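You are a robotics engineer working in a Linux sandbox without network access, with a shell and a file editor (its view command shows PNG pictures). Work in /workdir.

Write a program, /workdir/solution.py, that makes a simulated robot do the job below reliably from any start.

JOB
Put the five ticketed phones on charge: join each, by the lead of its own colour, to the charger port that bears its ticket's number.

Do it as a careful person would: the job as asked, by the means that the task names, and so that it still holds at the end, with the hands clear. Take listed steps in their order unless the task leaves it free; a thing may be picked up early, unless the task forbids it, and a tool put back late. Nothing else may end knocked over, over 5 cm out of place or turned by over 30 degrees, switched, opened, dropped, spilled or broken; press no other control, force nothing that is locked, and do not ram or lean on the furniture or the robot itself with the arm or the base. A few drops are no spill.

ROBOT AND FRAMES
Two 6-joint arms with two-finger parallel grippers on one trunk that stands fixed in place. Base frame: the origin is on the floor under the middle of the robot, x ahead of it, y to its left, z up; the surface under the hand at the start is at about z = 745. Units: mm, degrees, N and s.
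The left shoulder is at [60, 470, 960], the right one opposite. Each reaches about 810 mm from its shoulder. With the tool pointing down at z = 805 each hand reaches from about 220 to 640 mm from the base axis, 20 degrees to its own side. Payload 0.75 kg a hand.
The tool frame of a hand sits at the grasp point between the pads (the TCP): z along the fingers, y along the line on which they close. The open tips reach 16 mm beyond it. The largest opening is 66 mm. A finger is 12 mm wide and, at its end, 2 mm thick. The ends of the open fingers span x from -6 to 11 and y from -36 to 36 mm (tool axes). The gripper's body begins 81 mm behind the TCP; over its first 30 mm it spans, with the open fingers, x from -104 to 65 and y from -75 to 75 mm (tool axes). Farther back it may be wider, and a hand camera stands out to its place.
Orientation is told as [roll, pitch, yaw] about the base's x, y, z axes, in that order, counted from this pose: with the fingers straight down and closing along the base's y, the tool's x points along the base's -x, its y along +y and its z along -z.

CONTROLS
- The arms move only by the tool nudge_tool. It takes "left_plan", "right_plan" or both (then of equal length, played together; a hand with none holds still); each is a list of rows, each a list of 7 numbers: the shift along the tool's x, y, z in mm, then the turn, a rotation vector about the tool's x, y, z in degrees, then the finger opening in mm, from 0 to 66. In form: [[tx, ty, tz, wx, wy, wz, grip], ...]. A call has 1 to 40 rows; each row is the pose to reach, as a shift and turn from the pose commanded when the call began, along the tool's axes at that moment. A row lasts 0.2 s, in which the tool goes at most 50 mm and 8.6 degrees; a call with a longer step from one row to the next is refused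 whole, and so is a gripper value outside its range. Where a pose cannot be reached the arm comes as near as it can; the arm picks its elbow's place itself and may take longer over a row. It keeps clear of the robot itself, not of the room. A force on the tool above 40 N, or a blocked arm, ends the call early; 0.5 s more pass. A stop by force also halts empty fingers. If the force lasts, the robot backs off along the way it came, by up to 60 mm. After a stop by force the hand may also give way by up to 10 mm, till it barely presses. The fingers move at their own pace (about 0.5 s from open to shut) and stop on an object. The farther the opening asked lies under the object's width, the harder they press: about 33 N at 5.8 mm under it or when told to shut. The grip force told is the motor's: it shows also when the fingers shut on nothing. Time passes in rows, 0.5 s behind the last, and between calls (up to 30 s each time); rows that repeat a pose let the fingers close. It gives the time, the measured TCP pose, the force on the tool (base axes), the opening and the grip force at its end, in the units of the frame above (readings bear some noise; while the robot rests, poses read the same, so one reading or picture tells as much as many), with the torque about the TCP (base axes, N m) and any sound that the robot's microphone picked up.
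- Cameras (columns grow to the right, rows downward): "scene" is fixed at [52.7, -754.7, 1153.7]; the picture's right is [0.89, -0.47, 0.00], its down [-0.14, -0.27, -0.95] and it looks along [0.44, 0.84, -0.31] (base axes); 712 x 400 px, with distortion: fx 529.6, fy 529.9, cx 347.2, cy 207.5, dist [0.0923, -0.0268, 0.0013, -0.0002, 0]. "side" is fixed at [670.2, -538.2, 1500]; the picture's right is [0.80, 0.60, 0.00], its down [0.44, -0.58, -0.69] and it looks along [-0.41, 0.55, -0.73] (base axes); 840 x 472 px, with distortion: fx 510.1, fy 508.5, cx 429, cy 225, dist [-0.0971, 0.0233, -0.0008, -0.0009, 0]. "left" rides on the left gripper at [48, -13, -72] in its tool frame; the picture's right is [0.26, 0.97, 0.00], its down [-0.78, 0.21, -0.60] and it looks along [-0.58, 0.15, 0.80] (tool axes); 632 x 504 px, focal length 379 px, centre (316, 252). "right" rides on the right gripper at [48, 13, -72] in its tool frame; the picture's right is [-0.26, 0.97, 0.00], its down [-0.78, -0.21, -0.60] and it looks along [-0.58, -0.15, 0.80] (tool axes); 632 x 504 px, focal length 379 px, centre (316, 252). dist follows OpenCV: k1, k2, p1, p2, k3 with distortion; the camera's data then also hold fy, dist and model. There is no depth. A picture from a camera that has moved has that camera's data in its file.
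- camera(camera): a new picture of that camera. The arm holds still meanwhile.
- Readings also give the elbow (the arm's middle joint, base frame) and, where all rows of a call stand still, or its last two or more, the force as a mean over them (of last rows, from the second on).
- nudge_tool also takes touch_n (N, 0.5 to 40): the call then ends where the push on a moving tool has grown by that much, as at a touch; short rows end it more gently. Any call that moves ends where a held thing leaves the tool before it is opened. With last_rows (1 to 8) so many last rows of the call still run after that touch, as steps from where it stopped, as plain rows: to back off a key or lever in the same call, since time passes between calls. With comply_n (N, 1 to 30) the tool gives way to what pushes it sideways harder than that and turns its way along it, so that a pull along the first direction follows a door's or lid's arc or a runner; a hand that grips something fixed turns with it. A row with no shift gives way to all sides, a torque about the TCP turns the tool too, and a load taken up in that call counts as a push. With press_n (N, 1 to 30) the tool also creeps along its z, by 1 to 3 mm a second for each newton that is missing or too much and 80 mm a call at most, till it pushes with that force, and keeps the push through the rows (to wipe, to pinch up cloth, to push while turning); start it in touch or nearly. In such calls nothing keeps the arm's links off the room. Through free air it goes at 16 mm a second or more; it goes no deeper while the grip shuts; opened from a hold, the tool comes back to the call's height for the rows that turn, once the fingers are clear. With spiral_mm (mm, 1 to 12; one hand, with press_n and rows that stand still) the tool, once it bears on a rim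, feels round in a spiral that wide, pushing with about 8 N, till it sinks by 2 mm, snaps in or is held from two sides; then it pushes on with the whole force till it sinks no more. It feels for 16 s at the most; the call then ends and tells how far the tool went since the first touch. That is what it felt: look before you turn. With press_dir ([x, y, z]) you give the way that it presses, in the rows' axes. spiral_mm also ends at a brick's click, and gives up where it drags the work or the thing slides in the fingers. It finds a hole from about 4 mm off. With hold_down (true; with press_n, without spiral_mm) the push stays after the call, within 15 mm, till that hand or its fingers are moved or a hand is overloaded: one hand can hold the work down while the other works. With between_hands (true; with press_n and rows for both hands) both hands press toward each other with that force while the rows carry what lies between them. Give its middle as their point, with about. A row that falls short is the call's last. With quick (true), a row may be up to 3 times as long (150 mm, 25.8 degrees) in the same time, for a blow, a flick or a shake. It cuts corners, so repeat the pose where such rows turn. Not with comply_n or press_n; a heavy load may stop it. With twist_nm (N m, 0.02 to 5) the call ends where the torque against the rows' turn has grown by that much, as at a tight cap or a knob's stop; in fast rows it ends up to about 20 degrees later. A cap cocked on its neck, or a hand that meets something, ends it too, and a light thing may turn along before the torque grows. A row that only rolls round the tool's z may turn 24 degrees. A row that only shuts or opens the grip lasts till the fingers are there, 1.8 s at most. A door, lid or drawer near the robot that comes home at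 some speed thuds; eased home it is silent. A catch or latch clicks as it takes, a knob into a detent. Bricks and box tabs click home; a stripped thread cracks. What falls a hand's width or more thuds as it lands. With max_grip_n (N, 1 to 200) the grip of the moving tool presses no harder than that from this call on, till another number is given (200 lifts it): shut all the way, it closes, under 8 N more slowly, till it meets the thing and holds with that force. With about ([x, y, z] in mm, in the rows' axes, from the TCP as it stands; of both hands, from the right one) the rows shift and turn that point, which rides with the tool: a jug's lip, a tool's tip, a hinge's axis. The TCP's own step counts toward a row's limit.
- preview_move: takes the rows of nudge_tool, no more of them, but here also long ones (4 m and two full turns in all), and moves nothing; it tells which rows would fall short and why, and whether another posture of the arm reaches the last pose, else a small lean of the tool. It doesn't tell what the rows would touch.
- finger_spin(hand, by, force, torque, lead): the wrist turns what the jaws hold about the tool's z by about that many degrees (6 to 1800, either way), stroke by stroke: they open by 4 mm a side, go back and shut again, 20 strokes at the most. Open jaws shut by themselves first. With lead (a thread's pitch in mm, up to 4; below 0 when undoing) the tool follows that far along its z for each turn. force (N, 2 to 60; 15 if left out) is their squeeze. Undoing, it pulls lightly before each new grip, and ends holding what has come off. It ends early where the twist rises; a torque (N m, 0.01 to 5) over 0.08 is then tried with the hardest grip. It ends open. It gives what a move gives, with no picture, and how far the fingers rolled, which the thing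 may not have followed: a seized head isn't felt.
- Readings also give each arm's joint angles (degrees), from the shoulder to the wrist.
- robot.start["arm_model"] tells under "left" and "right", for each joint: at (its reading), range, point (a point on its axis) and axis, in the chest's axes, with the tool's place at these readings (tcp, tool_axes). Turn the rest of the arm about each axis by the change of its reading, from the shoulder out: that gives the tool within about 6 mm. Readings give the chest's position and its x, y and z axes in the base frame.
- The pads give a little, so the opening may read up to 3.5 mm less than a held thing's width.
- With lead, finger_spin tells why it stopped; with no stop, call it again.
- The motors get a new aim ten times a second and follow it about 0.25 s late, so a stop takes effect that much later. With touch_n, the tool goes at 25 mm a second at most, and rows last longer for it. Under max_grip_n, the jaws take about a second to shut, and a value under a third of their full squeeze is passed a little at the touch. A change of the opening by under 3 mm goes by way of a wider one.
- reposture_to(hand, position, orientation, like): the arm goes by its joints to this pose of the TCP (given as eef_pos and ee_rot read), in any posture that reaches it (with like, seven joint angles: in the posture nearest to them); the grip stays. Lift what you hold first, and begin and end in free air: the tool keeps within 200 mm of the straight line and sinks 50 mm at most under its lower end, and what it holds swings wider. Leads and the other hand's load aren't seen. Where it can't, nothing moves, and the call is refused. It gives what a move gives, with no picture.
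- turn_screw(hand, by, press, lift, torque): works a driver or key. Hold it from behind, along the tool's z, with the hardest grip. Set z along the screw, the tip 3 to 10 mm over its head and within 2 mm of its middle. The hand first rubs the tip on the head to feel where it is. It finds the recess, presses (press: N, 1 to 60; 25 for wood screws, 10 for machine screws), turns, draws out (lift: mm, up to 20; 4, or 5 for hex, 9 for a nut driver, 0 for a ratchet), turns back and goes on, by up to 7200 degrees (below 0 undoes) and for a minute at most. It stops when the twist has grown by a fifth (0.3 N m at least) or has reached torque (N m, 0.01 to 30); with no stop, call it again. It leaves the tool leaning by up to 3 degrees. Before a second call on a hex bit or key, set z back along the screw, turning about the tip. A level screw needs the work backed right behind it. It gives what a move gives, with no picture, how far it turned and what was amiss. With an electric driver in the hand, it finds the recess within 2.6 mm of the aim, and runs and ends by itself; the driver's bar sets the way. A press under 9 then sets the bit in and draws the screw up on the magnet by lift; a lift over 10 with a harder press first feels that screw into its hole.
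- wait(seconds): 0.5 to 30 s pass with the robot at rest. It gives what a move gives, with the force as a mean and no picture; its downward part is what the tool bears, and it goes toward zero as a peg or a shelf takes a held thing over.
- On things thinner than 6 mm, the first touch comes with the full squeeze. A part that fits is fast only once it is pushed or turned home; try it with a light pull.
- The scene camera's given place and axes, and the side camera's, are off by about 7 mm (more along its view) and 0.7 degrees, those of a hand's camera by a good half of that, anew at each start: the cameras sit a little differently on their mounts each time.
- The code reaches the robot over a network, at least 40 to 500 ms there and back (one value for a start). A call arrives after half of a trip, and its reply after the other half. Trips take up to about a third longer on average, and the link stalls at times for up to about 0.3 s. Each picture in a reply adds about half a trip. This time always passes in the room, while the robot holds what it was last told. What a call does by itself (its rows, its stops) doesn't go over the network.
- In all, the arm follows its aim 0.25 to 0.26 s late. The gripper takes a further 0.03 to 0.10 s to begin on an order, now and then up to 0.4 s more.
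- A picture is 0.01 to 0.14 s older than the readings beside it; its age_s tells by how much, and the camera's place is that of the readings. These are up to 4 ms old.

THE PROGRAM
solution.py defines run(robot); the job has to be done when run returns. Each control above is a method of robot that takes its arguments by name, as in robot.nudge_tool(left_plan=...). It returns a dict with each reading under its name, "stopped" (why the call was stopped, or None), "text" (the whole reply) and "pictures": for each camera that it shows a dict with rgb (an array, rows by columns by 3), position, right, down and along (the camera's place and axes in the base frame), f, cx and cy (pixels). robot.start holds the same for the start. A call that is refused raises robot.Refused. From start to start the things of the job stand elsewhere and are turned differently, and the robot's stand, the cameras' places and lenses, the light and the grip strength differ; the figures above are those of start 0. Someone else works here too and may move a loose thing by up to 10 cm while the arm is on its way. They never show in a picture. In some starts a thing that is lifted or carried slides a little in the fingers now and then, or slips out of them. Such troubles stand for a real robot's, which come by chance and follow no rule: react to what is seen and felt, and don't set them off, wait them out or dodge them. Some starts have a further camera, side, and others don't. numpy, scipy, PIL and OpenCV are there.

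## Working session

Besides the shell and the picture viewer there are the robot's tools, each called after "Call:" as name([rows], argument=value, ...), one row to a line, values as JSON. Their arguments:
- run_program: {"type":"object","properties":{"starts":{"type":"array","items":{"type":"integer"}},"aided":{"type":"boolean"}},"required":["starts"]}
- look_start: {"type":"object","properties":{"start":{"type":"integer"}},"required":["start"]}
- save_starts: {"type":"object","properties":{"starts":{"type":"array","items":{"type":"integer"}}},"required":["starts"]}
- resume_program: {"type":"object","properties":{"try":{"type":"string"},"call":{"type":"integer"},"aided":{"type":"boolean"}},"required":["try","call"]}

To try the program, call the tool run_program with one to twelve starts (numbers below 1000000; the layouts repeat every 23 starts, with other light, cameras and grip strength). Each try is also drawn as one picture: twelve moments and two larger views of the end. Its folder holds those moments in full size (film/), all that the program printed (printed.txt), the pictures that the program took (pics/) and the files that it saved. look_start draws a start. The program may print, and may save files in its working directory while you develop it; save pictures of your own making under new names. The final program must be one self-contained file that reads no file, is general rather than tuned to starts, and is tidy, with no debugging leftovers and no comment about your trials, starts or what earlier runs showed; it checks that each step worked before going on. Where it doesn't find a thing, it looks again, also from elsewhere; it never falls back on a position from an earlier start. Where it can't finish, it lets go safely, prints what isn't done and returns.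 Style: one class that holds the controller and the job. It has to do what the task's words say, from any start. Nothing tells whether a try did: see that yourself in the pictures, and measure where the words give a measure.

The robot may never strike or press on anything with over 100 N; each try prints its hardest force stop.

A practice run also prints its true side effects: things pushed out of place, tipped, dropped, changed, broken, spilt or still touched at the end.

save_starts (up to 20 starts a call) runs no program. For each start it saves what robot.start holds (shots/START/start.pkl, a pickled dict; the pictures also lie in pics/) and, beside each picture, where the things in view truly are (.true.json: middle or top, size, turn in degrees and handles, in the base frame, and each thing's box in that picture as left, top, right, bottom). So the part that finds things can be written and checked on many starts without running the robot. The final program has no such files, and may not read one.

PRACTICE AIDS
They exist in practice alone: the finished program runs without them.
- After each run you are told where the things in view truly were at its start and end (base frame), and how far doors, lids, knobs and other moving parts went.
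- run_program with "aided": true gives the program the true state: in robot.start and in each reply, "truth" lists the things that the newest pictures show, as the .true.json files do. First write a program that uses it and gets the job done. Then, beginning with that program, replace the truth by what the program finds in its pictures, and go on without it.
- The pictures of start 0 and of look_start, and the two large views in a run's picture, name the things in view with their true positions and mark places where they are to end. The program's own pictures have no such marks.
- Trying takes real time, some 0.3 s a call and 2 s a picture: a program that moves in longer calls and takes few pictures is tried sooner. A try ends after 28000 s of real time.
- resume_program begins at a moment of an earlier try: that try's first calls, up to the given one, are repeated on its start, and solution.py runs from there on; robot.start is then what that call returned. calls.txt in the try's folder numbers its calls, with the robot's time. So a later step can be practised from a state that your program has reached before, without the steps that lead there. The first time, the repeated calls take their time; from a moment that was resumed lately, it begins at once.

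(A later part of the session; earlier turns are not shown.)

```bash
cd /workdir && head -c 29000 src/e_job.py
```

```text
    # ------------------------------------------------------------------ looking about

    def survey(self):
        """Finds the rack with both hands, reads the tickets and notes where the plugs lie."""
        views = []
        for arm in self.arms:
            self.sight_fingers(arm)
        for aside in ((0, 0, 0), (-40, 50, 40), (20, -30, -30)):
            for arm in self.arms:
                seen = []
                for place, pitch in (((400, 130, 960), -25), ((380, 20, 930), -10), ((400, 260, 930), -15)):
                    self.travel(arm, self.from_base(arm, np.add(place, aside) * (1, arm.side, 1), pitch=pitch))
                    seen.append(self.look(arm))
                for y in (0, 150, 260) if arm.side > 0 else (-175, -290, -360):
                    goal = hand_pose(np.add((-160, y, 150), aside), pitch=-5)
                    if any(view.rack_points for view in seen) and self.ease(arm, goal):
                        self.travel(arm, goal)
                        seen.append(self.look(arm))
                arm.located = arm.located or sum(view.rack_points > 0 for view in seen) >= 3
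                views += [view for view in seen if view.rack_points]
            if all(arm.located for arm in self.arms) and self.read_tickets(views):
                break
        else:
            raise RuntimeError("the charger and the tickets could not be made out")
        for view in views:
            self.chart(view)
        for plug in self.plugs:
            fits = [fit for view in views if (fit := self.spot_plug(view, plug))]
            support = [sum(other.merit for other in fits if apart(other.pose, fit.pose) < 10) for fit in fits]
            if fits:
                self.note(plug, fits[np.argmax(support)])
        for plug in self.plugs:
            plug.side = 1 if plug.pose[1, 3] > plug.partner.pose[1, 3] else -1

    @staticmethod
    def note(plug, fit):
        plug.pose, plug.size, plug.seen = fit.pose, fit.size, True

    def nearer_arms(self, y):
        """Both arms; first the one on whose side a place lies."""
        return sorted(self.arms, key=lambda arm: -arm.side * (y + arm.state[RACK][1]))

    def look_down(self, place, height, arms):
        """Looks down on a place of the table with the first hand that gets there; None if neither does."""
        for aside, arm in itertools.product((0, 45, 90), arms):
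            goal = hand_pose((min(place[0] + 24 - height / 3, -55), place[1] + aside * arm.side, height))
            if self.ease(arm, goal) > 10:
                self.travel(arm, goal, grip=66)
                view = self.look(arm)
                self.chart(view)
                return view
        return None

    def find(self, plug):
        """Finds a plug from close above; looks all over the table if it is not where it was."""
        last, least = middle_of(plug.pose)[:2], max(0.62 - 0.03 * plug.setbacks, 0.48)
        others = itertools.product((-80, -200), np.arange(-440, 441, 160) + self.random.uniform(-40, 40))
        others = sorted(others, key=lambda place: np.hypot(*(place - last)))
        if plug.partner.seated:
            others = [place for place in others if abs(place[1] - plug.partner.hole) < 450]
        for place, height in [(last, NEAR_LOOK), (last, WIDE_LOOK), *((place, WIDE_LOOK) for place in others)]:
            for _ in range(3):
                between = abs(place[1] + self.arms[0].state[RACK][1]) < 70
                view = self.look_down(place, height, self.nearer_arms(plug.hole if between else place[1]))
                fit = view and self.spot_plug(view, plug, least)
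                if not fit:
                    break
                if height == NEAR_LOOK and np.hypot(*(middle_of(fit.pose)[:2] - place)) < 35:
                    return self.note(plug, fit)
                place, height = middle_of(fit.pose)[:2], NEAR_LOOK
        raise RuntimeError("it was not found")

    # ------------------------------------------------------------------ planning

    def working_order(self):
        """The plugs, lead by lead, so that few come to lie under other leads.

        A lead twists where one end is carried past the other, and would roll a loose plug over; so that is left
        for its second end.
        """
        def covers(lead, plug):
            y, (low, high) = plug.pose[1, 3], sorted(end.hole for end in lead.plugs)
            return (low < y < high) + 1.5 * max(0, 1 - min(abs(y - low), abs(y - high)) / 60)

        def hindrance(leads):
            return sum(sum(covers(lead, plug) for lead in leads[:rank]) ** 2
                       for rank, later in enumerate(leads) for plug in later.plugs)

        def strain(plug):
            span = plug.side * (plug.hole - plug.partner.pose[1, 3])
            return max(30 - span, span / 100)

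        leads = min(itertools.permutations(self.leads), key=hindrance)
        return [plug for lead in leads for plug in sorted(lead.plugs, key=strain)]

    def clutter(self, lead, place, width, opening):
        """How much of the room that the open fingers need round a part of a lead is taken up by other things."""
        x, y = np.meshgrid(np.arange(-8, 8.1), np.arange(-opening / 2 - 3, opening / 2 + 3.1))
        labels = sample(self.table, cells(carry(place, np.dstack([x, y, 0 * x]))), UNSEEN)
        others = (labels < FREE) & ((labels != lead.number) | (np.abs(y) > width / 2 + 2.5))
        return others.mean() + 0.1 * np.mean(labels == UNSEEN)

    def trace_cable(self, plug):
        """Poses along the cable behind a lying plug, where the map shows it."""
        place, across, found = level(plug.pose) @ frame(shift=(-plug.size.body[0] - 3, 0, 0)), np.arange(-6, 6.1), []
        place[2, 3] = CABLE
        for _ in range(13):
            place = nudged(place, (0, 0, 0, -5, 0, 0))
            own = sample(self.table, cells(carry(place, [[(0, y, 0) for y in across]])), UNSEEN)[0] == plug.lead.number
            if 3 <= own.sum() <= 9:
                aside = across[own].mean()
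                place = nudged(place, (0, 0, -aside / 9, 0, aside, 0))
                found.append(place)
        return found

    def grips(self, plug):
        """Ways to take a lying plug by its body, or else by its cable; the best come first."""
        lying, (_, width, height), found = level(plug.pose), plug.size.body, []
        lying[2, 3] = height / 2
        leans = {-33: 0, -25: 0.2, -18: 0.5, 0: 0.6} if lies_flat(plug.size) else {0: 0, -18: 1.5, -33: 2}
        for behind, spare in itertools.product((12.5, 16, 9.5, 19, 6, 22), (14, 8)):
            cost = 40 * self.clutter(plug.lead, lying @ frame(shift=(-behind, 0, 0)), width, width + spare)
            cost += abs(behind - 13) / 8 + 0.3 * (spare < 10)
            for lean, reverse in [*((lean, False) for lean in leans), (0, True)]:
                found.append(SimpleNamespace(pose=grip_on(height, lean, behind, reverse), opening=width + spare,
                                             cost=cost + leans[lean] + reverse, on_body=True,
                                             plugs_in=lies_flat(plug.size) and lean < 0 and 9 < behind < 20))
        for place in self.trace_cable(plug):
            cost = 1 + 40 * self.clutter(plug.lead, place, 2 * CABLE, 15) + apart(place, lying) / 40
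            for lean, reverse in ((0, False), (-25, False), (0, True)):
                found.append(SimpleNamespace(pose=inverse(lying) @ place @ grip_on(2 * CABLE, lean, 0, reverse), opening=15,
                                             cost=cost + reverse - lean / 50, on_body=False, plugs_in=False))
        for grip in found:
            grip.cost += min(plug.setbacks, 4) * 0.5 * self.random.random()
        found = [grip for grip in found if clears_rack(lying @ grip.pose, grip.opening)]
        return lying, sorted(found, key=lambda grip: grip.cost)

    def plan_leg(self, plug):
        """The hand and the grip with which to take a plug, and whether they can plug it in as well."""
        (lying, grips), best = self.grips(plug), None
        for grip in grips:
            for rank, arm in enumerate(self.nearer_arms(plug.hole)):
                home = seat_of(plug, -plug.size.nose[0] - 3) @ grip.pose
                direct = grip.plugs_in and self.spare_reach(arm, home) > 6 * rank * (1 + plug.setbacks)
                detour = 3 + 1.5 * rank
                if best and grip.cost + (0 if direct else detour) >= best.cost:
                    continue
                taking = self.ease(arm, lying @ grip.pose)
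                if taking > 8:
                    plugging = direct and self.ease(arm, home)
                    cost = grip.cost + max(0, 20 - taking) / 15
                    cost += max(0, 20 - plugging) / 8 + 0.2 * rank if plugging > 8 else detour
                    if best is None or cost < best.cost:
                        best = SimpleNamespace(arm=arm, grip=grip, direct=plugging > 8, cost=cost)
        if best is None:
            raise RuntimeError("no hand reaches it")
        return best

    def free_spot(self, arm, plug, held_at):
        """A clear place where this hand can lay a plug down, if can be within reach of the hand that plugs it in."""
        clear = np.uint8((self.table == FREE) | (self.table == plug.lead.number))
        for other in self.plugs:
            if other is not plug:
                pose, tail = seat_of(other) if other.seated else other.pose, 90 if other is plug.partner else 45
                cv2.line(clear, *np.int32(cells(carry(pose, [(5, 0, 0), (-tail, 0, 0)]))), 0, 34 if other.seated else 16)
        room = cv2.distanceTransform(clear, cv2.DIST_L2, 3)
        anchor = (seat_of(plug.partner) if plug.partner.seated else plug.partner.pose)[:2, 3]
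        x, y, turn = np.array(list(itertools.product(range(-220, -29, 10), range(-400, 401, 10), (0, -15, 15)))).T
        spots = np.tile(np.eye(4), (len(x), 1, 1))
        splay = np.clip((y - anchor[1]) / 8, -35, 35)
        spots[:, :3, :3] = Rotation.from_euler("z", (splay + turn)[:, None], degrees=True).as_matrix()
        spots[:, :3, 3] = np.c_[x, y, 0 * x + plug.size.body[2] / 2]
        outline = np.array([(along, side, 0, 1) for along, width in ((-36, 0), (-24, 6), (-12, 8), (0, 8), (6, 0))
                            for side in (-width, width)])
        clearance = sample(room, cells((spots @ outline.T).transpose(0, 2, 1))).min(1)
        taker, usual = self.nearer_arms(plug.hole)[0], grip_on(plug.size.body[2], -33, 12.5)
        spare = np.min([self.spare_reach(taker, spots @ frame((0, 0, doubt * DEG)) @ usual) for doubt in (-20, 20)], 0)
        costs = np.abs(turn) / 8 + np.abs(y - plug.pose[1, 3]) / 60 + np.abs(x + 110) / 60 - np.minimum(clearance, 20)
        costs += np.maximum(0, 10 - spare) / 5 + np.maximum(0, 45 - plug.side * (y - anchor[1])) / 3
        costs += np.maximum(0, np.hypot(x - anchor[0], y - anchor[1]) - SLACK_SPAN) / 5
        tippings = [np.eye(4)]
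        if not lies_flat(plug.size) and abs(held_at[0, 2]) < 0.1:
            tippings.insert(0, frame((TOPPLING * (-1) ** plug.toppled, 0, 0)))
        for tipping in tippings:
            costs_here = costs + 1000 * (self.spare_reach(arm, spots @ tipping @ held_at) < 5)
            for index in np.argsort(costs_here)[:400:1 if len(tippings) == 1 else 3]:
                goal = spots[index] @ tipping @ held_at
                if clears_rack(goal, 30) and self.ease(arm, goal) > 10:
                    return spots[index] @ tipping
        raise RuntimeError("there is no room to lay it down")

    # ------------------------------------------------------------------ handling a plug

    def approach(self, arm, plug, grip):
        """Brings the open fingers above a lying plug and looks whether it is still there; gives the pose to grip at."""
        def gripping():
            return shifted(level(plug.pose), (0, 0, plug.size.body[2] / 2 - plug.pose[2, 3])) @ grip.pose

        self.travel(arm, shifted(gripping() @ frame(shift=(8, 0, 0)), (0, 0, 30)), grip=grip.opening + 10)
        view = self.look(arm)
        self.chart(view)
        fit = self.spot_plug(view, plug)
        spine = sample(view.table, cells(carry(plug.pose, [[(x, 0, 0) for x in range(-21, 0, 2)]])), UNSEEN)
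        if fit and fit.quality > 0.65 and apart(fit.pose, plug.pose) < 8 and fit.pose[:3, 0] @ plug.pose[:3, 0] > 0.95:
            plug.pose = fit.pose if grip.on_body else plug.pose
        elif np.mean(spine == FREE) > 0.35:
            raise RuntimeError("it no longer lies where it lay")
        return gripping()

    def pick(self, arm, plug, grip):
        """Takes a lying plug, draws it back from under whatever lies across it, and lifts it."""
        goal, tips = self.approach(arm, plug, grip), np.array([4, 0, 16])
        self.move(arm, shifted(goal, (0, 0, 11)), stride=8, grip=grip.opening)
        for height, tolerance in ((8, (2, 1.2, 3)), (0, (2, 2, 1))):
            place = carry(goal, tips) + (0, 0, height)
            for _ in range(3):
                miss = (carry(self.tool(arm), tips) - place) @ plug.pose[:3, :3]
                if np.all(np.abs(miss) < tolerance) or arm.force[2] > 6:
                    break
                self.trim(arm, tips, place)
        if (carry(self.tool(arm), tips) - carry(goal, tips))[2] > 3.5:
            raise RuntimeError("the fingers came down on something")
        self.set_grip(arm, 0)
        self.judge_width(arm, plug, grip)
        arm.held, plug.in_hand, plug.on_body = plug, inverse(grip.pose), grip.on_body
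        here = self.tool(arm)
        back = here[:3, 0] * (1, 1, 0) * np.sign(-grip.pose[0, 0])
        back = unit(back) * (back[0] < 0.3) * (25 if grip.on_body else 15 - grip.pose[0, 3])
        self.move(arm, shifted(here, back * 0.25 + (0, 0, 5)), shifted(here, back * 0.9 + (0, 0, 14)),
                  shifted(here, back + (0, 0, 45)), stride=10)

    @staticmethod
    def judge_width(arm, plug, grip):
        """Tells by the opening of the shut fingers what they hold, and on which side the plug lay."""
        width = arm.width + PAD_GIVE
        if not grip.on_body and 1.4 * CABLE < width < 2.2 * SLEEVE:
            return
        for size in (PLUGS[plug.kind], on_edge(PLUGS[plug.kind])):
            if grip.on_body and abs(width - size.body[1]) < 1.3:
                plug.size = size
                return
        if not plug.partner.seated and abs(width - PLUGS[plug.partner.kind].body[1]) < 1:
            plug.pose, plug.partner.pose = plug.partner.pose, plug.pose
        elif width < 2 * SLEEVE:
            plug.mistakes.append(plug.pose)
        raise RuntimeError("the fingers did not close on it alone")

    def check_hold(self, arm):
        """Looks how the plug sits between the fingers."""
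        if abs(arm.width + PAD_GIVE - arm.held.size.body[1]) > 1.5 or not self.sight_held_plug(arm, self.look(arm)):
            raise RuntimeError("it is not held as it should be")

    def lay_down(self, arm):
        """Lays the held plug on a clear place; one that lay on its narrow side is tipped over."""
        plug = arm.held
        spot = self.free_spot(arm, plug, inverse(plug.in_hand))
        goal = spot @ inverse(plug.in_hand)
        body = carry(spot, corners((0,), *plug.size.body[1:]))
        lowest = min(body[:, 2].min() - 0.5, carry(goal, finger_points(arm.width + 12))[:, 2].min() - 1.5)
        self.travel(arm, shifted(goal, (0, 0, 14 - lowest)))
        self.move(arm, shifted(goal, (0, 0, -lowest)), stride=4)
        plug.pose, plug.size, plug.toppled = level(spot), PLUGS[plug.kind], plug.toppled + (not lies_flat(plug.size))
        plug.seen, plug.mistakes = False, []
        self.let_go(arm)

    def let_go(self, arm, spare=12):
        self.set_grip(arm, min(arm.width + spare, 66))
        arm.held, here = None, self.tool(arm)
        self.move(arm, shifted(here, (0, 0, 14) - here[:3, 2] * 8), shifted(here, (0, 0, 25) - here[:3, 2] * 40), stride=10)

    def nose(self, arm):
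        """Where the tip of the held plug's nose is."""
        return carry(self.tool(arm), nose_tip(arm.held))

    def line_up(self, arm, mouth, gaps):
        """Brings the tip of the plug's nose before a place at the mouth of its hole, in ever shorter steps."""
        plug = arm.held
        for gap in gaps:
            self.move(arm, seat_of(plug, gap) @ inverse(plug.in_hand), stride=6)
            self.check_hold(arm)
        grip = inverse(plug.in_hand)
        if not 0.15 < grip[0, 2] < 0.8 or carry(grip, FINGERTIP)[:, 0].max() > -2:
            raise RuntimeError("it has shifted too far in the fingers")
        for _ in range(8):
            at = self.nose(arm)
            if at[0] > -3.5 and np.abs(at[1:] - mouth).max() < 0.6:
                break
            self.trim(arm, nose_tip(plug), (min(0.5 * at[0], -2), *mouth))

    def feed(self, arm, mouth):
        """Feeds the nose forward in short steps and pushes the harder, the more it is held up; True if it snaps in.

        Each joint is sent beyond its place by what it yields under the push, so that the push stays straight.
        """
        wrist, way, drift = arm.command[3:], np.zeros(3), np.zeros(3)
        push, depth, inside, self.snapped = 0.0, -np.inf, False, False
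        for count in range(36):
            at, shift = self.leverage(arm, nose_tip(arm.held))
            if not inside and at[0] > ENTERED:
                inside, mouth = True, at[1:]
            gained, depth = at[0] - depth, at[0]
            if gained < 0.4:
                push += 2.5 if inside else 2 if depth > -1.5 else 0.7
            if self.snapped or push > np.interp(depth, (0, ENTERED), (PUSH_FEELING, PUSH_HOME)) or np.linalg.norm(arm.force) > 30:
                break
            miss = mouth - at[1:]
            if inside:
                miss -= np.clip(miss, -0.4, 0.4)
            step = np.linalg.solve(shift[:, :3], np.r_[1.0, miss])
            way = np.where(np.abs(step) > SMALLEST_STEP, np.sign(step), way)
            drift += np.linalg.solve(shift[:, :3], np.r_[0, miss]) * 0.8 * (count > 0)
            sag, friction = self.softness(arm, arm.joints)
            command = np.r_[(arm.joints + sag)[:3] + step + drift + way * (friction[:3] - 0.08 * DEG), wrist]
            self.send(arm, [command + push * shift[0] / STIFFNESS])
        slack = np.r_[(arm.joints + self.softness(arm, arm.joints)[0])[:3], wrist]
        self.send(arm, [(arm.command + slack) / 2, slack])
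        return self.snapped and depth > ENTERED

    def plug_in(self, arm):
        plug = arm.held
        self.travel(arm, shifted(seat_of(plug, 28) @ inverse(plug.in_hand), (0, 0, 15)))
        for attempt, aside in enumerate(FEELING):
            mouth = np.add((plug.hole, HOLE_HEIGHT), aside)
            self.line_up(arm, mouth, (13,) if attempt else (24, 13))
            plug.seated = self.feed(arm, mouth)
            if not plug.seated:
                self.check_hold(arm)
                plug.seated = self.nose(arm)[0] > plug.size.nose[0] - 1
            if plug.seated:
                return self.let_go(arm, 8 if plug.kind == "large" else 16)
        raise RuntimeError("it did not go into its hole")

    def advance(self, plug):
        """Takes a plug into its hole, or else to a place from where that can be done."""
        self.find(plug)
        leg = self.plan_leg(plug)
        arms = sorted(self.arms, key=lambda arm: arm is not leg.arm)
        if leg.grip.cost > 2:
            self.look_down(carry(plug.pose, (-65, 0, 0)), NEAR_LOOK, arms)
            leg = self.plan_leg(plug)
        if not leg.direct:
            self.look_down((-130, self.free_spot(leg.arm, plug, leg.grip.pose)[1, 3]), WIDE_LOOK, arms)
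        self.pick(leg.arm, plug, leg.grip)
        if leg.direct and lies_flat(plug.size):
            self.check_hold(leg.arm)
            self.plug_in(leg.arm)
        else:
            self.lay_down(leg.arm)

    def recover(self, arm):
        """Brings a hand that was at work back to a safe state, empty and above the table."""
        plug, here = arm.held, self.tool(arm)
        if plug:
            plug.pose, plug.seen = frame(shift=(min(here[0, 3], -20), here[1, 3], 0)), False
            if arm.width > CABLE and not (plug.kind == "small" and self.nose(arm)[0] > 1.5):
                try:
                    self.move(arm, shifted(here, (-15, 0, 0)), stride=5)
                    return self.lay_down(arm)
                except (RuntimeError, self.robot.Refused):
                    pass
        if plug or here[2, 3] < TRAVEL_HEIGHT - 15:
            self.let_go(arm, 8)

    # ------------------------------------------------------------------ the job

    def inspect(self):
        """Looks at every plug that is taken to be in its hole; those that are not seen there count as loose."""
        doubtful = {plug.hole for plug in self.plugs if plug.seated}
        for back, height, pitch in ((-70, 150, -5), (-60, 115, -5), (-85, 105, -20)):
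            for hole in sorted(doubtful):
                arm, goal = self.nearer_arms(hole)[0], hand_pose((back, hole, height), pitch=pitch)
                if hole in doubtful and self.ease(arm, goal):
                    self.travel(arm, goal, grip=66)
                    view = self.look(arm)
                    self.chart(view)
                    doubtful -= {plug.hole for plug in self.plugs if self.seen_in_hole(view, plug)}
        for plug in self.plugs:
            if plug.hole in doubtful:
                plug.seated, plug.seen, plug.pose = False, False, frame(shift=(-30, plug.hole, 0))

    def try_plug(self, plug):
        for _ in range(TURNS_PER_ROUND):
            if plug.seated:
                break
            try:
                self.advance(plug)
            except (RuntimeError, self.robot.Refused) as trouble:
                print(f"Setback with the {plug.kind} plug for bay {plug.lead.number + 1}: {trouble}")
                plug.setbacks += 1
                for arm in self.arms:
                    self.recover(arm)

    def work(self):
        try:
            self.survey()
            order = self.working_order()
            for _ in range(ROUNDS):
                for plug in order:
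                    self.try_plug(plug)
                self.inspect()
                if all(plug.seated for plug in order):
                    break
        except (RuntimeError, self.robot.Refused) as trouble:
            print("Given up:", trouble)
        for arm in self.arms:
            self.park(arm)
        for plug in self.plugs:
            if not plug.seated:
                print(f"Not done: the {plug.kind} plug for bay {plug.lead.number + 1} is not plugged in.")
```

```bash
cd /workdir && cat dev.py xa.py mk.sh ed.py off.py g0.py g1.py; ls runs | tail -20; df -h . | tail -1; ls tmp | head -50
```

```text
import pickle, os, time, traceback
np.set_printoptions(suppress=True, linewidth=200, precision=1)
COL = ['purple', 'green', 'blue', 'yellow', 'red']
def say(*a): print(*a, file=open('notes.txt', 'a'))
def fmt(T): return '%s %s' % (T[:3, 3].round(1), Rotation.from_matrix(T[:3, :3] * [-1, 1, -1]).as_euler('xyz', degrees=True).round(1))
def fmp(T): return 'None' if T is None else '%s %s' % (T[:3, 3].round(1), Rotation.from_matrix(T[:3, :3]).as_euler('xyz', degrees=True).round(1))
def nm(p): return '%s %s' % (p.kind, COL[p.lead.number])
class Spy:
    def __init__(s, robot): s.r = robot; s.start = robot.start; s.n = 0; s.truth = {}; s.last = robot.start; s.Refused = robot.Refused; s.c = None; s.tn = {}
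    def __getattr__(s, name):
        f = getattr(s.r, name)
        def call(**k):
            rep = f(**k); s.n += 1
            for t in rep.get('truth', []):
                s.truth[t['name']] = t; s.tn[t['name']] = s.n
                if 'phone' in t['name'] and s.c is None: s.c = round((t['centre'][1] - BAYS[COL.index(t['name'].split()[0])] - 5) / 50) * 50 + 5
            if name != 'camera':
                s.last = rep
                if 'heard' in rep['text']: say('    heard', s.n, [l for l in rep['text'].split('\n') if 'heard' in l])
            return rep
        return call
class Dev(ChargingJob):
    def save(s, tag):
        d = {k: v for k, v in s.__dict__.items() if k != 'robot'}
        pickle.dump((s.robot.n, d), open('ck%04d.pkl' % s.robot.n, 'wb')); say('CK', s.robot.n, 't%.0f' % s.robot.last['time'], tag)
    def follow(s, arm, path):
        q0 = arm.joints
        try: super().follow(arm, path)
        finally: say('  #%d %s t%.0f' % (s.robot.n, arm.name[0], s.robot.last['time']), fmt(s.tool(arm)), 'want', ((path[-1] - q0)[:3] / DEG * 100).round().astype(int), 'miss', ((arm.joints - path[-1]) / DEG * 100).round().astype(int), 'F', arm.force, 'w', arm.width, 'j5 %.0f' % (arm.joints[4] / DEG), s.robot.last['stopped'] or '')
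    def trim(s, arm, point, place):
        super().trim(arm, point, place); say('     trim to', np.array(place), 'off', carry(s.tool(arm), point) - place)
    def sight_rack(s, arm, view):
        a = s.tool(arm); view.n = s.robot.n
        pickle.dump((s.robot.n, s.arms.index(arm) if False else int(arm is s.arms[1]), {k: v for k, v in s.__dict__.items() if k not in ('robot', 'table')}, {k: t for k, t in s.robot.truth.items() if s.robot.tn[k] == s.robot.n}, s.robot.c), open('looks.pkl', 'ab'))
        n = super().sight_rack(arm, view); d = twist(inverse(a) @ s.tool(arm))
        say('  #%d look %s' % (s.robot.n, arm.name[0]), n, (d[:3] / DEG).round(1), d[3:].round(1)); return n
    def survey(s):
        super().survey()
        for p in s.plugs: say('SURVEY', nm(p), p.hole, fmp(p.pose), true_plug(s, p, 99))
    def try_plug(s, plug):
        super().try_plug(plug); say('TRIED', nm(plug), plug.seated)
    def advance(s, plug, *a):
        s.save('ADVANCE ' + nm(plug))
        if s.robot.last['time'] > s.limit: raise TimeoutError
        try: return super().advance(plug, *a)
        except Exception as e: say('SETBACK', nm(plug), repr(e)); raise
    def find(s, plug):
        super().find(plug); say(' found', nm(plug), fmp(plug.pose), 'flat' if lies_flat(plug.size) else 'EDGE', true_plug(s, plug))
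    def spot_plug(s, view, plug, *a):
        f = super().spot_plug(view, plug, *a)
        if a or view.camera[2, 3] < 140: say('   fit', f and '%s q %.2f m %.2f %s' % (fmp(f.pose), f.quality, f.merit, '' if lies_flat(f.size) else 'EDGE'))
        return f
    def working_order(s):
        o = super().working_order(); say('ORDER', [nm(p) for p in o]); return o
    def plan_leg(s, plug):
        t = time.process_time(); l = super().plan_leg(plug); say(' leg', l.arm.name, 'direct' if l.direct else 'relay', 'cost %.1f grip %.1f' % (l.cost, l.grip.cost), fmt(l.grip.pose), l.grip.opening, 'body' if l.grip.on_body else 'CABLE', 'cpu %.1f' % (time.process_time() - t)); return l
    def free_spot(s, *a):
        t = time.process_time(); p = super().free_spot(*a); say(' spot', fmp(p), 'cpu %.1f' % (time.process_time() - t)); return p
    def set_grip(s, arm, width):
        super().set_grip(arm, width); say(' grip', width, '->', arm.width, s.robot.last[arm.name + '_grip_force'], 'F', arm.force)
    def sight_held_plug(s, arm, view):
        ok = super().sight_held_plug(arm, view); p = arm.held
        say(' held', ok, fmt(inverse(p.in_hand)), ok and round(p.fit.share, 2), fmp(s.tool(arm) @ p.in_hand), true_plug(s, p)); return ok
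    def send(s, arm, commands):
        try: super().send(arm, commands)
        finally:
            if s.feeding: p = arm.held; say('      #%d tip' % s.robot.n, carry(s.tool(arm), nose_tip(p)) - (0, p.hole, 40), 'F', arm.force, 'M', (arm.torque * 1000).round(), 'e', ((arm.command - arm.joints - s.softness(arm, arm.joints)[0]) / DEG).round(1), 'w', arm.width)
    feeding = False; limit = 1e9
    def feed(s, arm, mouth):
        p = arm.held; a = carry(s.tool(arm), nose_tip(p)) - (0, p.hole, 40); s.feeding = True; n = s.robot.n
        try: d = super().feed(arm, mouth)
        finally: s.feeding = False
        say(' FEED', arm.name, nm(p), mouth - (p.hole, 40), 'from', a, 'to', carry(s.tool(arm), nose_tip(p)) - (0, p.hole, 40), 'SNAP' if s.snapped else 'no', d, 'calls', s.robot.n - n)
        if s.peek:
            keep = p.in_hand, arm.state, arm.covariance; s.sight_held_plug(arm, s.look(arm)); p.in_hand, arm.state, arm.covariance = keep
        return d
    peek = False
    def inspect(s):
        s.save('INSPECT'); super().inspect(); say('INSPECTED', [nm(p) for p in s.plugs if not p.seated])
def resume(robot, path):
    j = Dev.__new__(Dev); n, d = pickle.load(open(path, 'rb')); j.__dict__.update(d); j.robot = Spy(robot); j.robot.n = n
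    for arm in j.arms:
        if arm.name + '_eef_pos' in robot.start:
            q = arm.joints; j.take_readings(arm, robot.start); arm.command = arm.command + arm.joints - q
    return j
def true_plug(j, plug, age=0):
    name = nm(plug) + ' plug'; t = j.robot.truth.get(name)
    if not t or j.robot.tn[name] < j.robot.n - age: return ''
    a = (t['yaw'] + 90) * DEG; d = (plug.size.body[0] - plug.size.nose[0]) / 2
    return 'TRUE %s yaw %s tilt %s' % ((np.array(t['centre']) - (525, j.robot.c or 0, 745) + (d * np.cos(a), d * np.sin(a), 0)).round(1), t['yaw'] + 90, '%s z%s' % (t.get('tilt'), np.array(t.get('foot_top_z', [0, 0])) - 745))
def run(robot):
    Dev.limit = 1400
    try: Dev(Spy(robot)).work()
    except TimeoutError: say('TIMEOUT')
    except Exception: say(traceback.format_exc()); raise
    say('END')
#!/bin/bash
cd /workdir && cat src/[a-y]_*.py dev.py "$1" > solution.py && python -m py_compile solution.py
def sub(p,a,b):
    p='/workdir/'+p; s=open(p).read(); assert s.count(a)==1,(p,s.count(a),a); open(p,'w').write(s.replace(a,b))
A,B,C,D,E='src/a_head.py','src/b_arm.py','src/c_sight.py','src/d_things.py','src/e_job.py'
import pickle,json,glob,cv2,numpy as np,time,sys
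np.set_printoptions(suppress=True,linewidth=190,precision=2)
exec(''.join(open(f).read() for f in sorted(glob.glob('/workdir/src/[a-y]_*.py'))))
def getpic(path):
    c=json.load(open(path[:-4]+'.json')); c['rgb']=cv2.imread(path)[:,:,::-1]; return c
class Fake:
    def __init__(s,st): s.start=pickle.load(open(f'/workdir/shots/{st}/start.pkl','rb'))
    def camera(s,camera): return {'pictures':{camera:getpic(s.path)}}
def replay(job,arm,path):
    job.robot.path=path; v=job.look(arm); v.path=path; return v
from tools import montage,zoom
def dots(im,v,cam,P,col,s=1,r=1):
    for u in project(v,cam,np.array(P,float)):
        if np.abs(u).max()<3000: cv2.circle(im,tuple(int(round(x)) for x in (u+.5)*s-.5),r,col,-1)
    return im
def raw(v,s=1): return cv2.resize(cv2.imread(v.path),None,fx=s,fy=s,interpolation=cv2.INTER_CUBIC)
PAL=np.array([(0,0,0),(200,200,200),(40,80,120),(255,0,255),(0,100,0)],np.uint8)
def looks(run):
    f=open(f'/workdir/runs/{run}/looks.pkl','rb'); L=[]
    while True:
        try: L.append(pickle.load(f))
        except EOFError: break
    P=sorted(p for p in glob.glob(f'/workdir/runs/{run}/pics/*.png') if not p.split('/')[-1].startswith('000_') and ('left' in p or 'right' in p))
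    P.sort(key=lambda p:int(p.split('/')[-1].split('_')[0]))
    P=P[-len(L):] if len(P)>len(L) else P
    return {l[0]:(l,p) for l,p in zip(L,P)}
HUE=[-92,128,-138,45,1]
COL = ['purple', 'green', 'blue', 'yellow', 'red']
def nm(p): return '%s %s' % (p.kind, COL[p.lead.number])
def again(entry, chart=False, rack=True):
    import copy
    (n,a,d,truth,c),p=entry; job=ChargingJob.__new__(ChargingJob); job.__dict__.update(copy.deepcopy(d)); job.table=np.full(MAP_SHAPE,UNSEEN,np.uint8)
    arm=job.arms[a]; v=job.new_view(arm,getpic(p)); v.path=p; v.rack_points=job.sight_rack(arm,v) if rack else 0; v.camera=job.camera(arm); v.truth=truth; v.c=c; v.n=n
    if chart: job.chart(v)
    return job,arm,v
def truepos(v,plug):
    t=v.truth.get(nm(plug)+' plug')
    if not t: return None
    a=(t['yaw']+90)*DEG; d=(plug.size.body[0]-plug.size.nose[0])/2; up=(t.get('tilt',90)-90)*DEG
    return np.array(t['centre'])-(525,v.c,745)+d*np.array([np.cos(a)*np.cos(up),np.sin(a)*np.cos(up),np.sin(up)]), t['yaw']+90, t.get('tilt',90)-90
MP=np.array([(200,50,150),(0,200,0),(255,80,0),(0,220,255),(0,0,255),(180,180,180),(0,0,0)],np.uint8)
def fmp(T): return 'None' if T is None else '%s %s' % (T[:3, 3].round(1), Rotation.from_matrix(T[:3, :3]).as_euler('xyz', degrees=True).round(1))
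def outline(im,v,pose,size,s,col=(0,255,255)):
    cam=inverse(pose)@v.camera; e=plug_edges(cam[:3,3],size)
    o=unit(np.cross(e.tangent,e.point-cam[:3,3])); o*=-np.sign((o*e.higher).sum(1,keepdims=True)); P=e.point+o*e.radius[:,None]
    dots(im,v,cam,P[e.shown],col,s); dots(im,v,cam,P[~e.shown],(0,0,255),s); return im
def crop(im,v,P,s,n=400):
    u=project(v,v.camera,np.array([P],float))[0]*s; return cv2.getRectSubPix(im,(n,n),(float(u[0]),float(u[1])))
import sys,glob,cv2,numpy as np,pickle,os
def picmap(run):
    c=f'tmp/pm_{run}.pkl'
    if os.path.exists(c): return pickle.load(open(c,'rb'))
    import off
    m={n:e[1] for n,e in off.looks(run).items()}; pickle.dump(m,open(c,'wb')); return m
def sheet(run,ns,cols=4,w=420,out='tmp/m.png'):
    ims=[]; M=picmap(run)
    for n in ns:
        p=M[n]
        im=cv2.imread(p); im=cv2.resize(im,(w,int(w*im.shape[0]/im.shape[1])),interpolation=cv2.INTER_AREA); cv2.putText(im,f'{n}{p.split("_")[-1][0]}',(5,20),0,0.7,(0,255,255),2); ims.append(im)
    while len(ims)%cols: ims.append(0*ims[0])
    cv2.imwrite(out,np.vstack([np.hstack(ims[i:i+cols]) for i in range(0,len(ims),cols)]))
if __name__=='__main__':
    run=sys.argv[1]; ns=[]
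    if os.path.exists('tmp/m.png'): os.remove('tmp/m.png')
    for a in sys.argv[2:]:
        if '-' in a: lo,hi=map(int,a.split('-')); ns+=[n for n in picmap(run) if lo<=n<=hi]
        else: ns.append(int(a))
    cols=2 if len(ns)<=4 else 3 if len(ns)<=9 else 4
    sheet(run,ns,cols,{2:560,3:440,4:360}[cols]); print(ns)
import sys,re,off,numpy as np
run=sys.argv[1]; L=off.looks(run)
cks=[(int(m[1]),m[2]) for l in open(f'runs/{run}/notes.txt') if (m:=re.match(r'CK (\d+) t\d+ (.*)',l))]
last={}; ci=0; cur=''
for n,((_,a,d,truth,c),p) in L.items():
    while ci<len(cks) and cks[ci][0]<n:
        if cks[ci][1]!=cur: print('--',cks[ci])
        cur=cks[ci][1]; ci+=1
    for k,t in truth.items():
        if 'plug' not in k or c is None: continue
        P=np.array(t['centre'])-(525,c,745)
        if k[:-5] in cur: last[k]=(P,n); continue
        if k in last and np.linalg.norm(P-last[k][0])>15: print(f'     #{last[k][1]}..{n}',k,last[k][0],'->',P,'yaw',t['yaw']+90,'tilt',t.get('tilt'),np.array(t.get('foot_top_z',[0,0]))-745); last[k]=(P,n)
        elif k not in last: last[k]=(P,n)
        else: last[k]=(last[k][0],n)
013_start0
013_start1
013_start10
013_start2
014_start0
014_start2
015_start0
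015_start1
015_start10
015_start2
015_start7
015_start9
016_start0
016_start1
016_start10
016_start2
016_start3
016_start4
016_start7
016_start9
/dev/vda        252G  3.5G   78G   5% /
fit0.pkl
fit1.pkl
h0.txt
hd.pkl
held.pkl
m.png
m1.png
m2.png
m3.png
n.png
pm_016_start0.pkl
pm_016_start3.pkl
pm_016_start4.pkl
pm_016_start9.pkl
r0.pkl
r1.pkl
set.pkl
src_015
src_016
```

```bash
cd /workdir && for s in 0 1 2 3 4 7 9 10; do echo "== $s"; grep -E "ORDER|SETBACK|TRIED|INSPECTED|heard|Given|Not done" runs/016_start$s/notes.txt | cut -c1-150 | head -40; done
```

```text
== 0
ORDER ['large red', 'small red', 'small green', 'large green', 'large yellow', 'small yellow', 'large purple', 'small purple', 'small blue', 'large bl
    heard 67 ['heard: snap']
TRIED large red True
    heard 105 ['heard: snap']
TRIED small red True
    heard 159 ['heard: snap']
TRIED small green True
    heard 195 ['heard: snap']
TRIED large green True
    heard 253 ['heard: snap']
TRIED large yellow True
TRIED small yellow False
    heard 407 ['heard: snap']
TRIED large purple True
    heard 430 ['heard: pop']
    heard 455 ['heard: snap']
TRIED small purple True
SETBACK small blue RuntimeError('it was not found')
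SETBACK small blue RuntimeError('it was not found')
SETBACK small blue RuntimeError('it was not found')
SETBACK small blue RuntimeError('the fingers did not close on it alone')
    heard 628 ['heard: snap']
TRIED small blue True
    heard 688 ['heard: snap']
TRIED large blue True
INSPECTED ['large green', 'small yellow']
TRIED large red True
TRIED small red True
TRIED small green True
SETBACK large green RuntimeError('it was not found')
SETBACK large green RuntimeError('it was not found')
== 1
ORDER ['large red', 'small red', 'small green', 'large green', 'large yellow', 'small yellow', 'large purple', 'small purple', 'small blue', 'large bl
    heard 61 ['heard: snap']
TRIED large red True
    heard 98 ['heard: snap']
TRIED small red True
    heard 155 ['heard: snap']
TRIED small green True
    heard 192 ['heard: snap']
TRIED large green True
    heard 249 ['heard: snap']
TRIED large yellow True
    heard 308 ['heard: snap']
TRIED small yellow True
    heard 351 ['heard: snap']
TRIED large purple True
    heard 414 ['heard: snap']
TRIED small purple True
SETBACK small blue RuntimeError('the fingers came down on something')
SETBACK small blue RuntimeError('the right hand cannot reach that far')
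SETBACK small blue RuntimeError('the right hand cannot reach that far')
TRIED small blue False
    heard 566 ['heard: snap']
TRIED large blue True
INSPECTED ['small blue']
TRIED large red True
TRIED small red True
TRIED small green True
TRIED large green True
TRIED large yellow True
TRIED small yellow True
TRIED large purple True
TRIED small purple True
    heard 629 ['heard: snap']
TRIED small blue True
TRIED large blue True
INSPECTED []
== 2
ORDER ['large red', 'small red', 'small green', 'large green', 'large yellow', 'small yellow', 'small purple', 'large purple', 'small blue', 'large bl
    heard 119 ['heard: snap']
TRIED large red True
    heard 152 ['heard: snap']
TRIED small red True
SETBACK small green RuntimeError('the fingers came down on something')
TRIED small green False
    heard 303 ['heard: snap']
TRIED large green True
SETBACK large yellow RuntimeError('the left hand cannot reach that far')
SETBACK large yellow RuntimeError('the left hand cannot reach that far')
    heard 386 ['heard: snap']
TRIED large yellow True
    heard 439 ['heard: snap']
TRIED small yellow True
    heard 471 ['heard: snap']
TRIED small purple True
    heard 526 ['heard: snap']
TRIED large purple True
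    heard 581 ['heard: snap']
TRIED small blue True
    heard 632 ['heard: snap']
TRIED large blue True
INSPECTED ['small green']
TRIED large red True
TRIED small red True
    heard 698 ['heard: snap']
TRIED small green True
TRIED large green True
TRIED large yellow True
TRIED small yellow True
TRIED small purple True
TRIED large purple True
TRIED small blue True
TRIED large blue True
INSPECTED []
== 3
ORDER ['small blue', 'large blue', 'large red', 'small red', 'small green', 'large green', 'large yellow', 'small yellow', 'small purple', 'large purp
SETBACK small blue RuntimeError('the fingers did not close on it alone')
SETBACK small blue RuntimeError('the fingers did not close on it alone')
SETBACK small blue RuntimeError('the fingers did not close on it alone')
SETBACK small blue RuntimeError('the fingers did not close on it alone')
SETBACK small blue RuntimeError('the fingers did not close on it alone')
SETBACK small blue RuntimeError('the fingers did not close on it alone')
TRIED small blue False
    heard 144 ['heard: snap']
TRIED large blue True
    heard 179 ['heard: snap']
TRIED large red True
    heard 192 ['heard: pop']
    heard 214 ['heard: snap']
TRIED small red True
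SETBACK small green RuntimeError('it was not found')
SETBACK small green RuntimeError('it was not found')
SETBACK small green RuntimeError('it no longer lies where it lay')
SETBACK small green RuntimeError('it was not found')
SETBACK small green RuntimeError('it was not found')
SETBACK small green RuntimeError('it was not found')
TRIED small green False
SETBACK large green RuntimeError('it was not found')
SETBACK large green RuntimeError('the fingers came down on something')
SETBACK large green RuntimeError('the fingers came down on something')
SETBACK large green RuntimeError('the fingers came down on something')
SETBACK large green RuntimeError('the fingers came down on something')
SETBACK large green RuntimeError('the fingers came down on something')
SETBACK large green RuntimeError('the fingers came down on something')
TRIED large green False
    heard 613 ['heard: snap']
TRIED large yellow True
    heard 667 ['heard: snap']
TRIED small yellow True
    heard 700 ['heard: snap']
TRIED small purple True
    heard 758 ['heard: snap']
TRIED large purple True
INSPECTED ['large green', 'small green', 'small blue', 'large red']
SETBACK small blue RuntimeError('the fingers did not close on it alone')
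== 4
ORDER ['large red', 'small red', 'small green', 'large green', 'large yellow', 'small yellow', 'large purple', 'small purple', 'small blue', 'large bl
    heard 58 ['heard: snap']
TRIED large red True
    heard 107 ['heard: snap']
TRIED small red True
    heard 161 ['heard: snap']
TRIED small green True
    heard 203 ['heard: snap']
TRIED large green True
SETBACK large yellow RuntimeError('the left hand cannot reach that far')
TRIED large yellow False
    heard 361 ['heard: snap']
TRIED small yellow True
SETBACK large purple RuntimeError('the fingers came down on something')
    heard 420 ['heard: snap']
TRIED large purple True
    heard 455 ['heard: snap']
TRIED small purple True
SETBACK small blue RuntimeError('it was not found')
SETBACK small blue RuntimeError('it was not found')
SETBACK small blue RuntimeError('it was not found')
SETBACK small blue RuntimeError('it was not found')
SETBACK small blue RuntimeError('the fingers did not close on it alone')
SETBACK small blue RuntimeError('the fingers did not close on it alone')
SETBACK small blue RuntimeError('the fingers did not close on it alone')
TRIED small blue False
    heard 702 ['heard: snap']
TRIED large blue True
INSPECTED ['small blue', 'large yellow']
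TRIED large red True
TRIED small red True
TRIED small green True
TRIED large green True
== 7
ORDER ['large red', 'small red', 'small green', 'large green', 'large yellow', 'small yellow', 'large purple', 'small purple', 'small blue', 'large bl
    heard 85 ['heard: snap']
TRIED large red True
    heard 119 ['heard: snap']
TRIED small red True
SETBACK small green RuntimeError('the fingers came down on something')
== 9
ORDER ['large red', 'small red', 'large purple', 'small purple', 'small green', 'large green', 'small blue', 'large blue', 'large yellow', 'small yell
    heard 65 ['heard: snap']
TRIED large red True
    heard 84 ['heard: pop']
    heard 102 ['heard: snap']
TRIED small red True
    heard 135 ['heard: snap']
TRIED large purple True
    heard 170 ['heard: snap']
TRIED small purple True
    heard 224 ['heard: snap']
TRIED small green True
    heard 266 ['heard: snap']
TRIED large green True
    heard 320 ['heard: snap']
TRIED small blue True
    heard 357 ['heard: snap']
TRIED large blue True
    heard 415 ['heard: snap']
TRIED large yellow True
SETBACK small yellow RuntimeError('the fingers did not close on it alone')
SETBACK small yellow RuntimeError('the fingers did not close on it alone')
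SETBACK small yellow RuntimeError('the fingers did not close on it alone')
SETBACK small yellow RuntimeError('the fingers did not close on it alone')
SETBACK small yellow RuntimeError('the fingers did not close on it alone')
SETBACK small yellow RuntimeError('it was not found')
SETBACK small yellow RuntimeError('it was not found')
TRIED small yellow False
INSPECTED ['small yellow', 'large red']
SETBACK large red RuntimeError('no hand reaches it')
SETBACK large red RuntimeError('no hand reaches it')
SETBACK large red RuntimeError('no hand reaches it')
SETBACK large red RuntimeError('no hand reaches it')
SETBACK large red RuntimeError('no hand reaches it')
SETBACK large red RuntimeError('no hand reaches it')
SETBACK large red RuntimeError('no hand reaches it')
TRIED large red False
TRIED small red True
TRIED large purple True
TRIED small purple True
== 10
ORDER ['small blue', 'large blue', 'large red', 'small red', 'small purple', 'large purple', 'small green', 'large green', 'large yellow', 'small yell
    heard 61 ['heard: snap']
TRIED small blue True
    heard 105 ['heard: snap']
TRIED large blue True
    heard 148 ['heard: snap']
TRIED large red True
    heard 185 ['heard: snap']
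TRIED small red True
    heard 223 ['heard: snap']
TRIED small purple True
    heard 261 ['heard: snap']
TRIED large purple True
SETBACK small green RuntimeError('the right hand cannot reach that far')
    heard 328 ['heard: snap']
TRIED small green True
    heard 366 ['heard: snap']
TRIED large green True
    heard 420 ['heard: snap']
TRIED large yellow True
SETBACK small yellow RuntimeError('the right hand was stopped: stopped in row 1 (right hand): the held thing left the tool; the commanded pose is now 
    heard 475 ['heard: snap']
TRIED small yellow True
INSPECTED []
```

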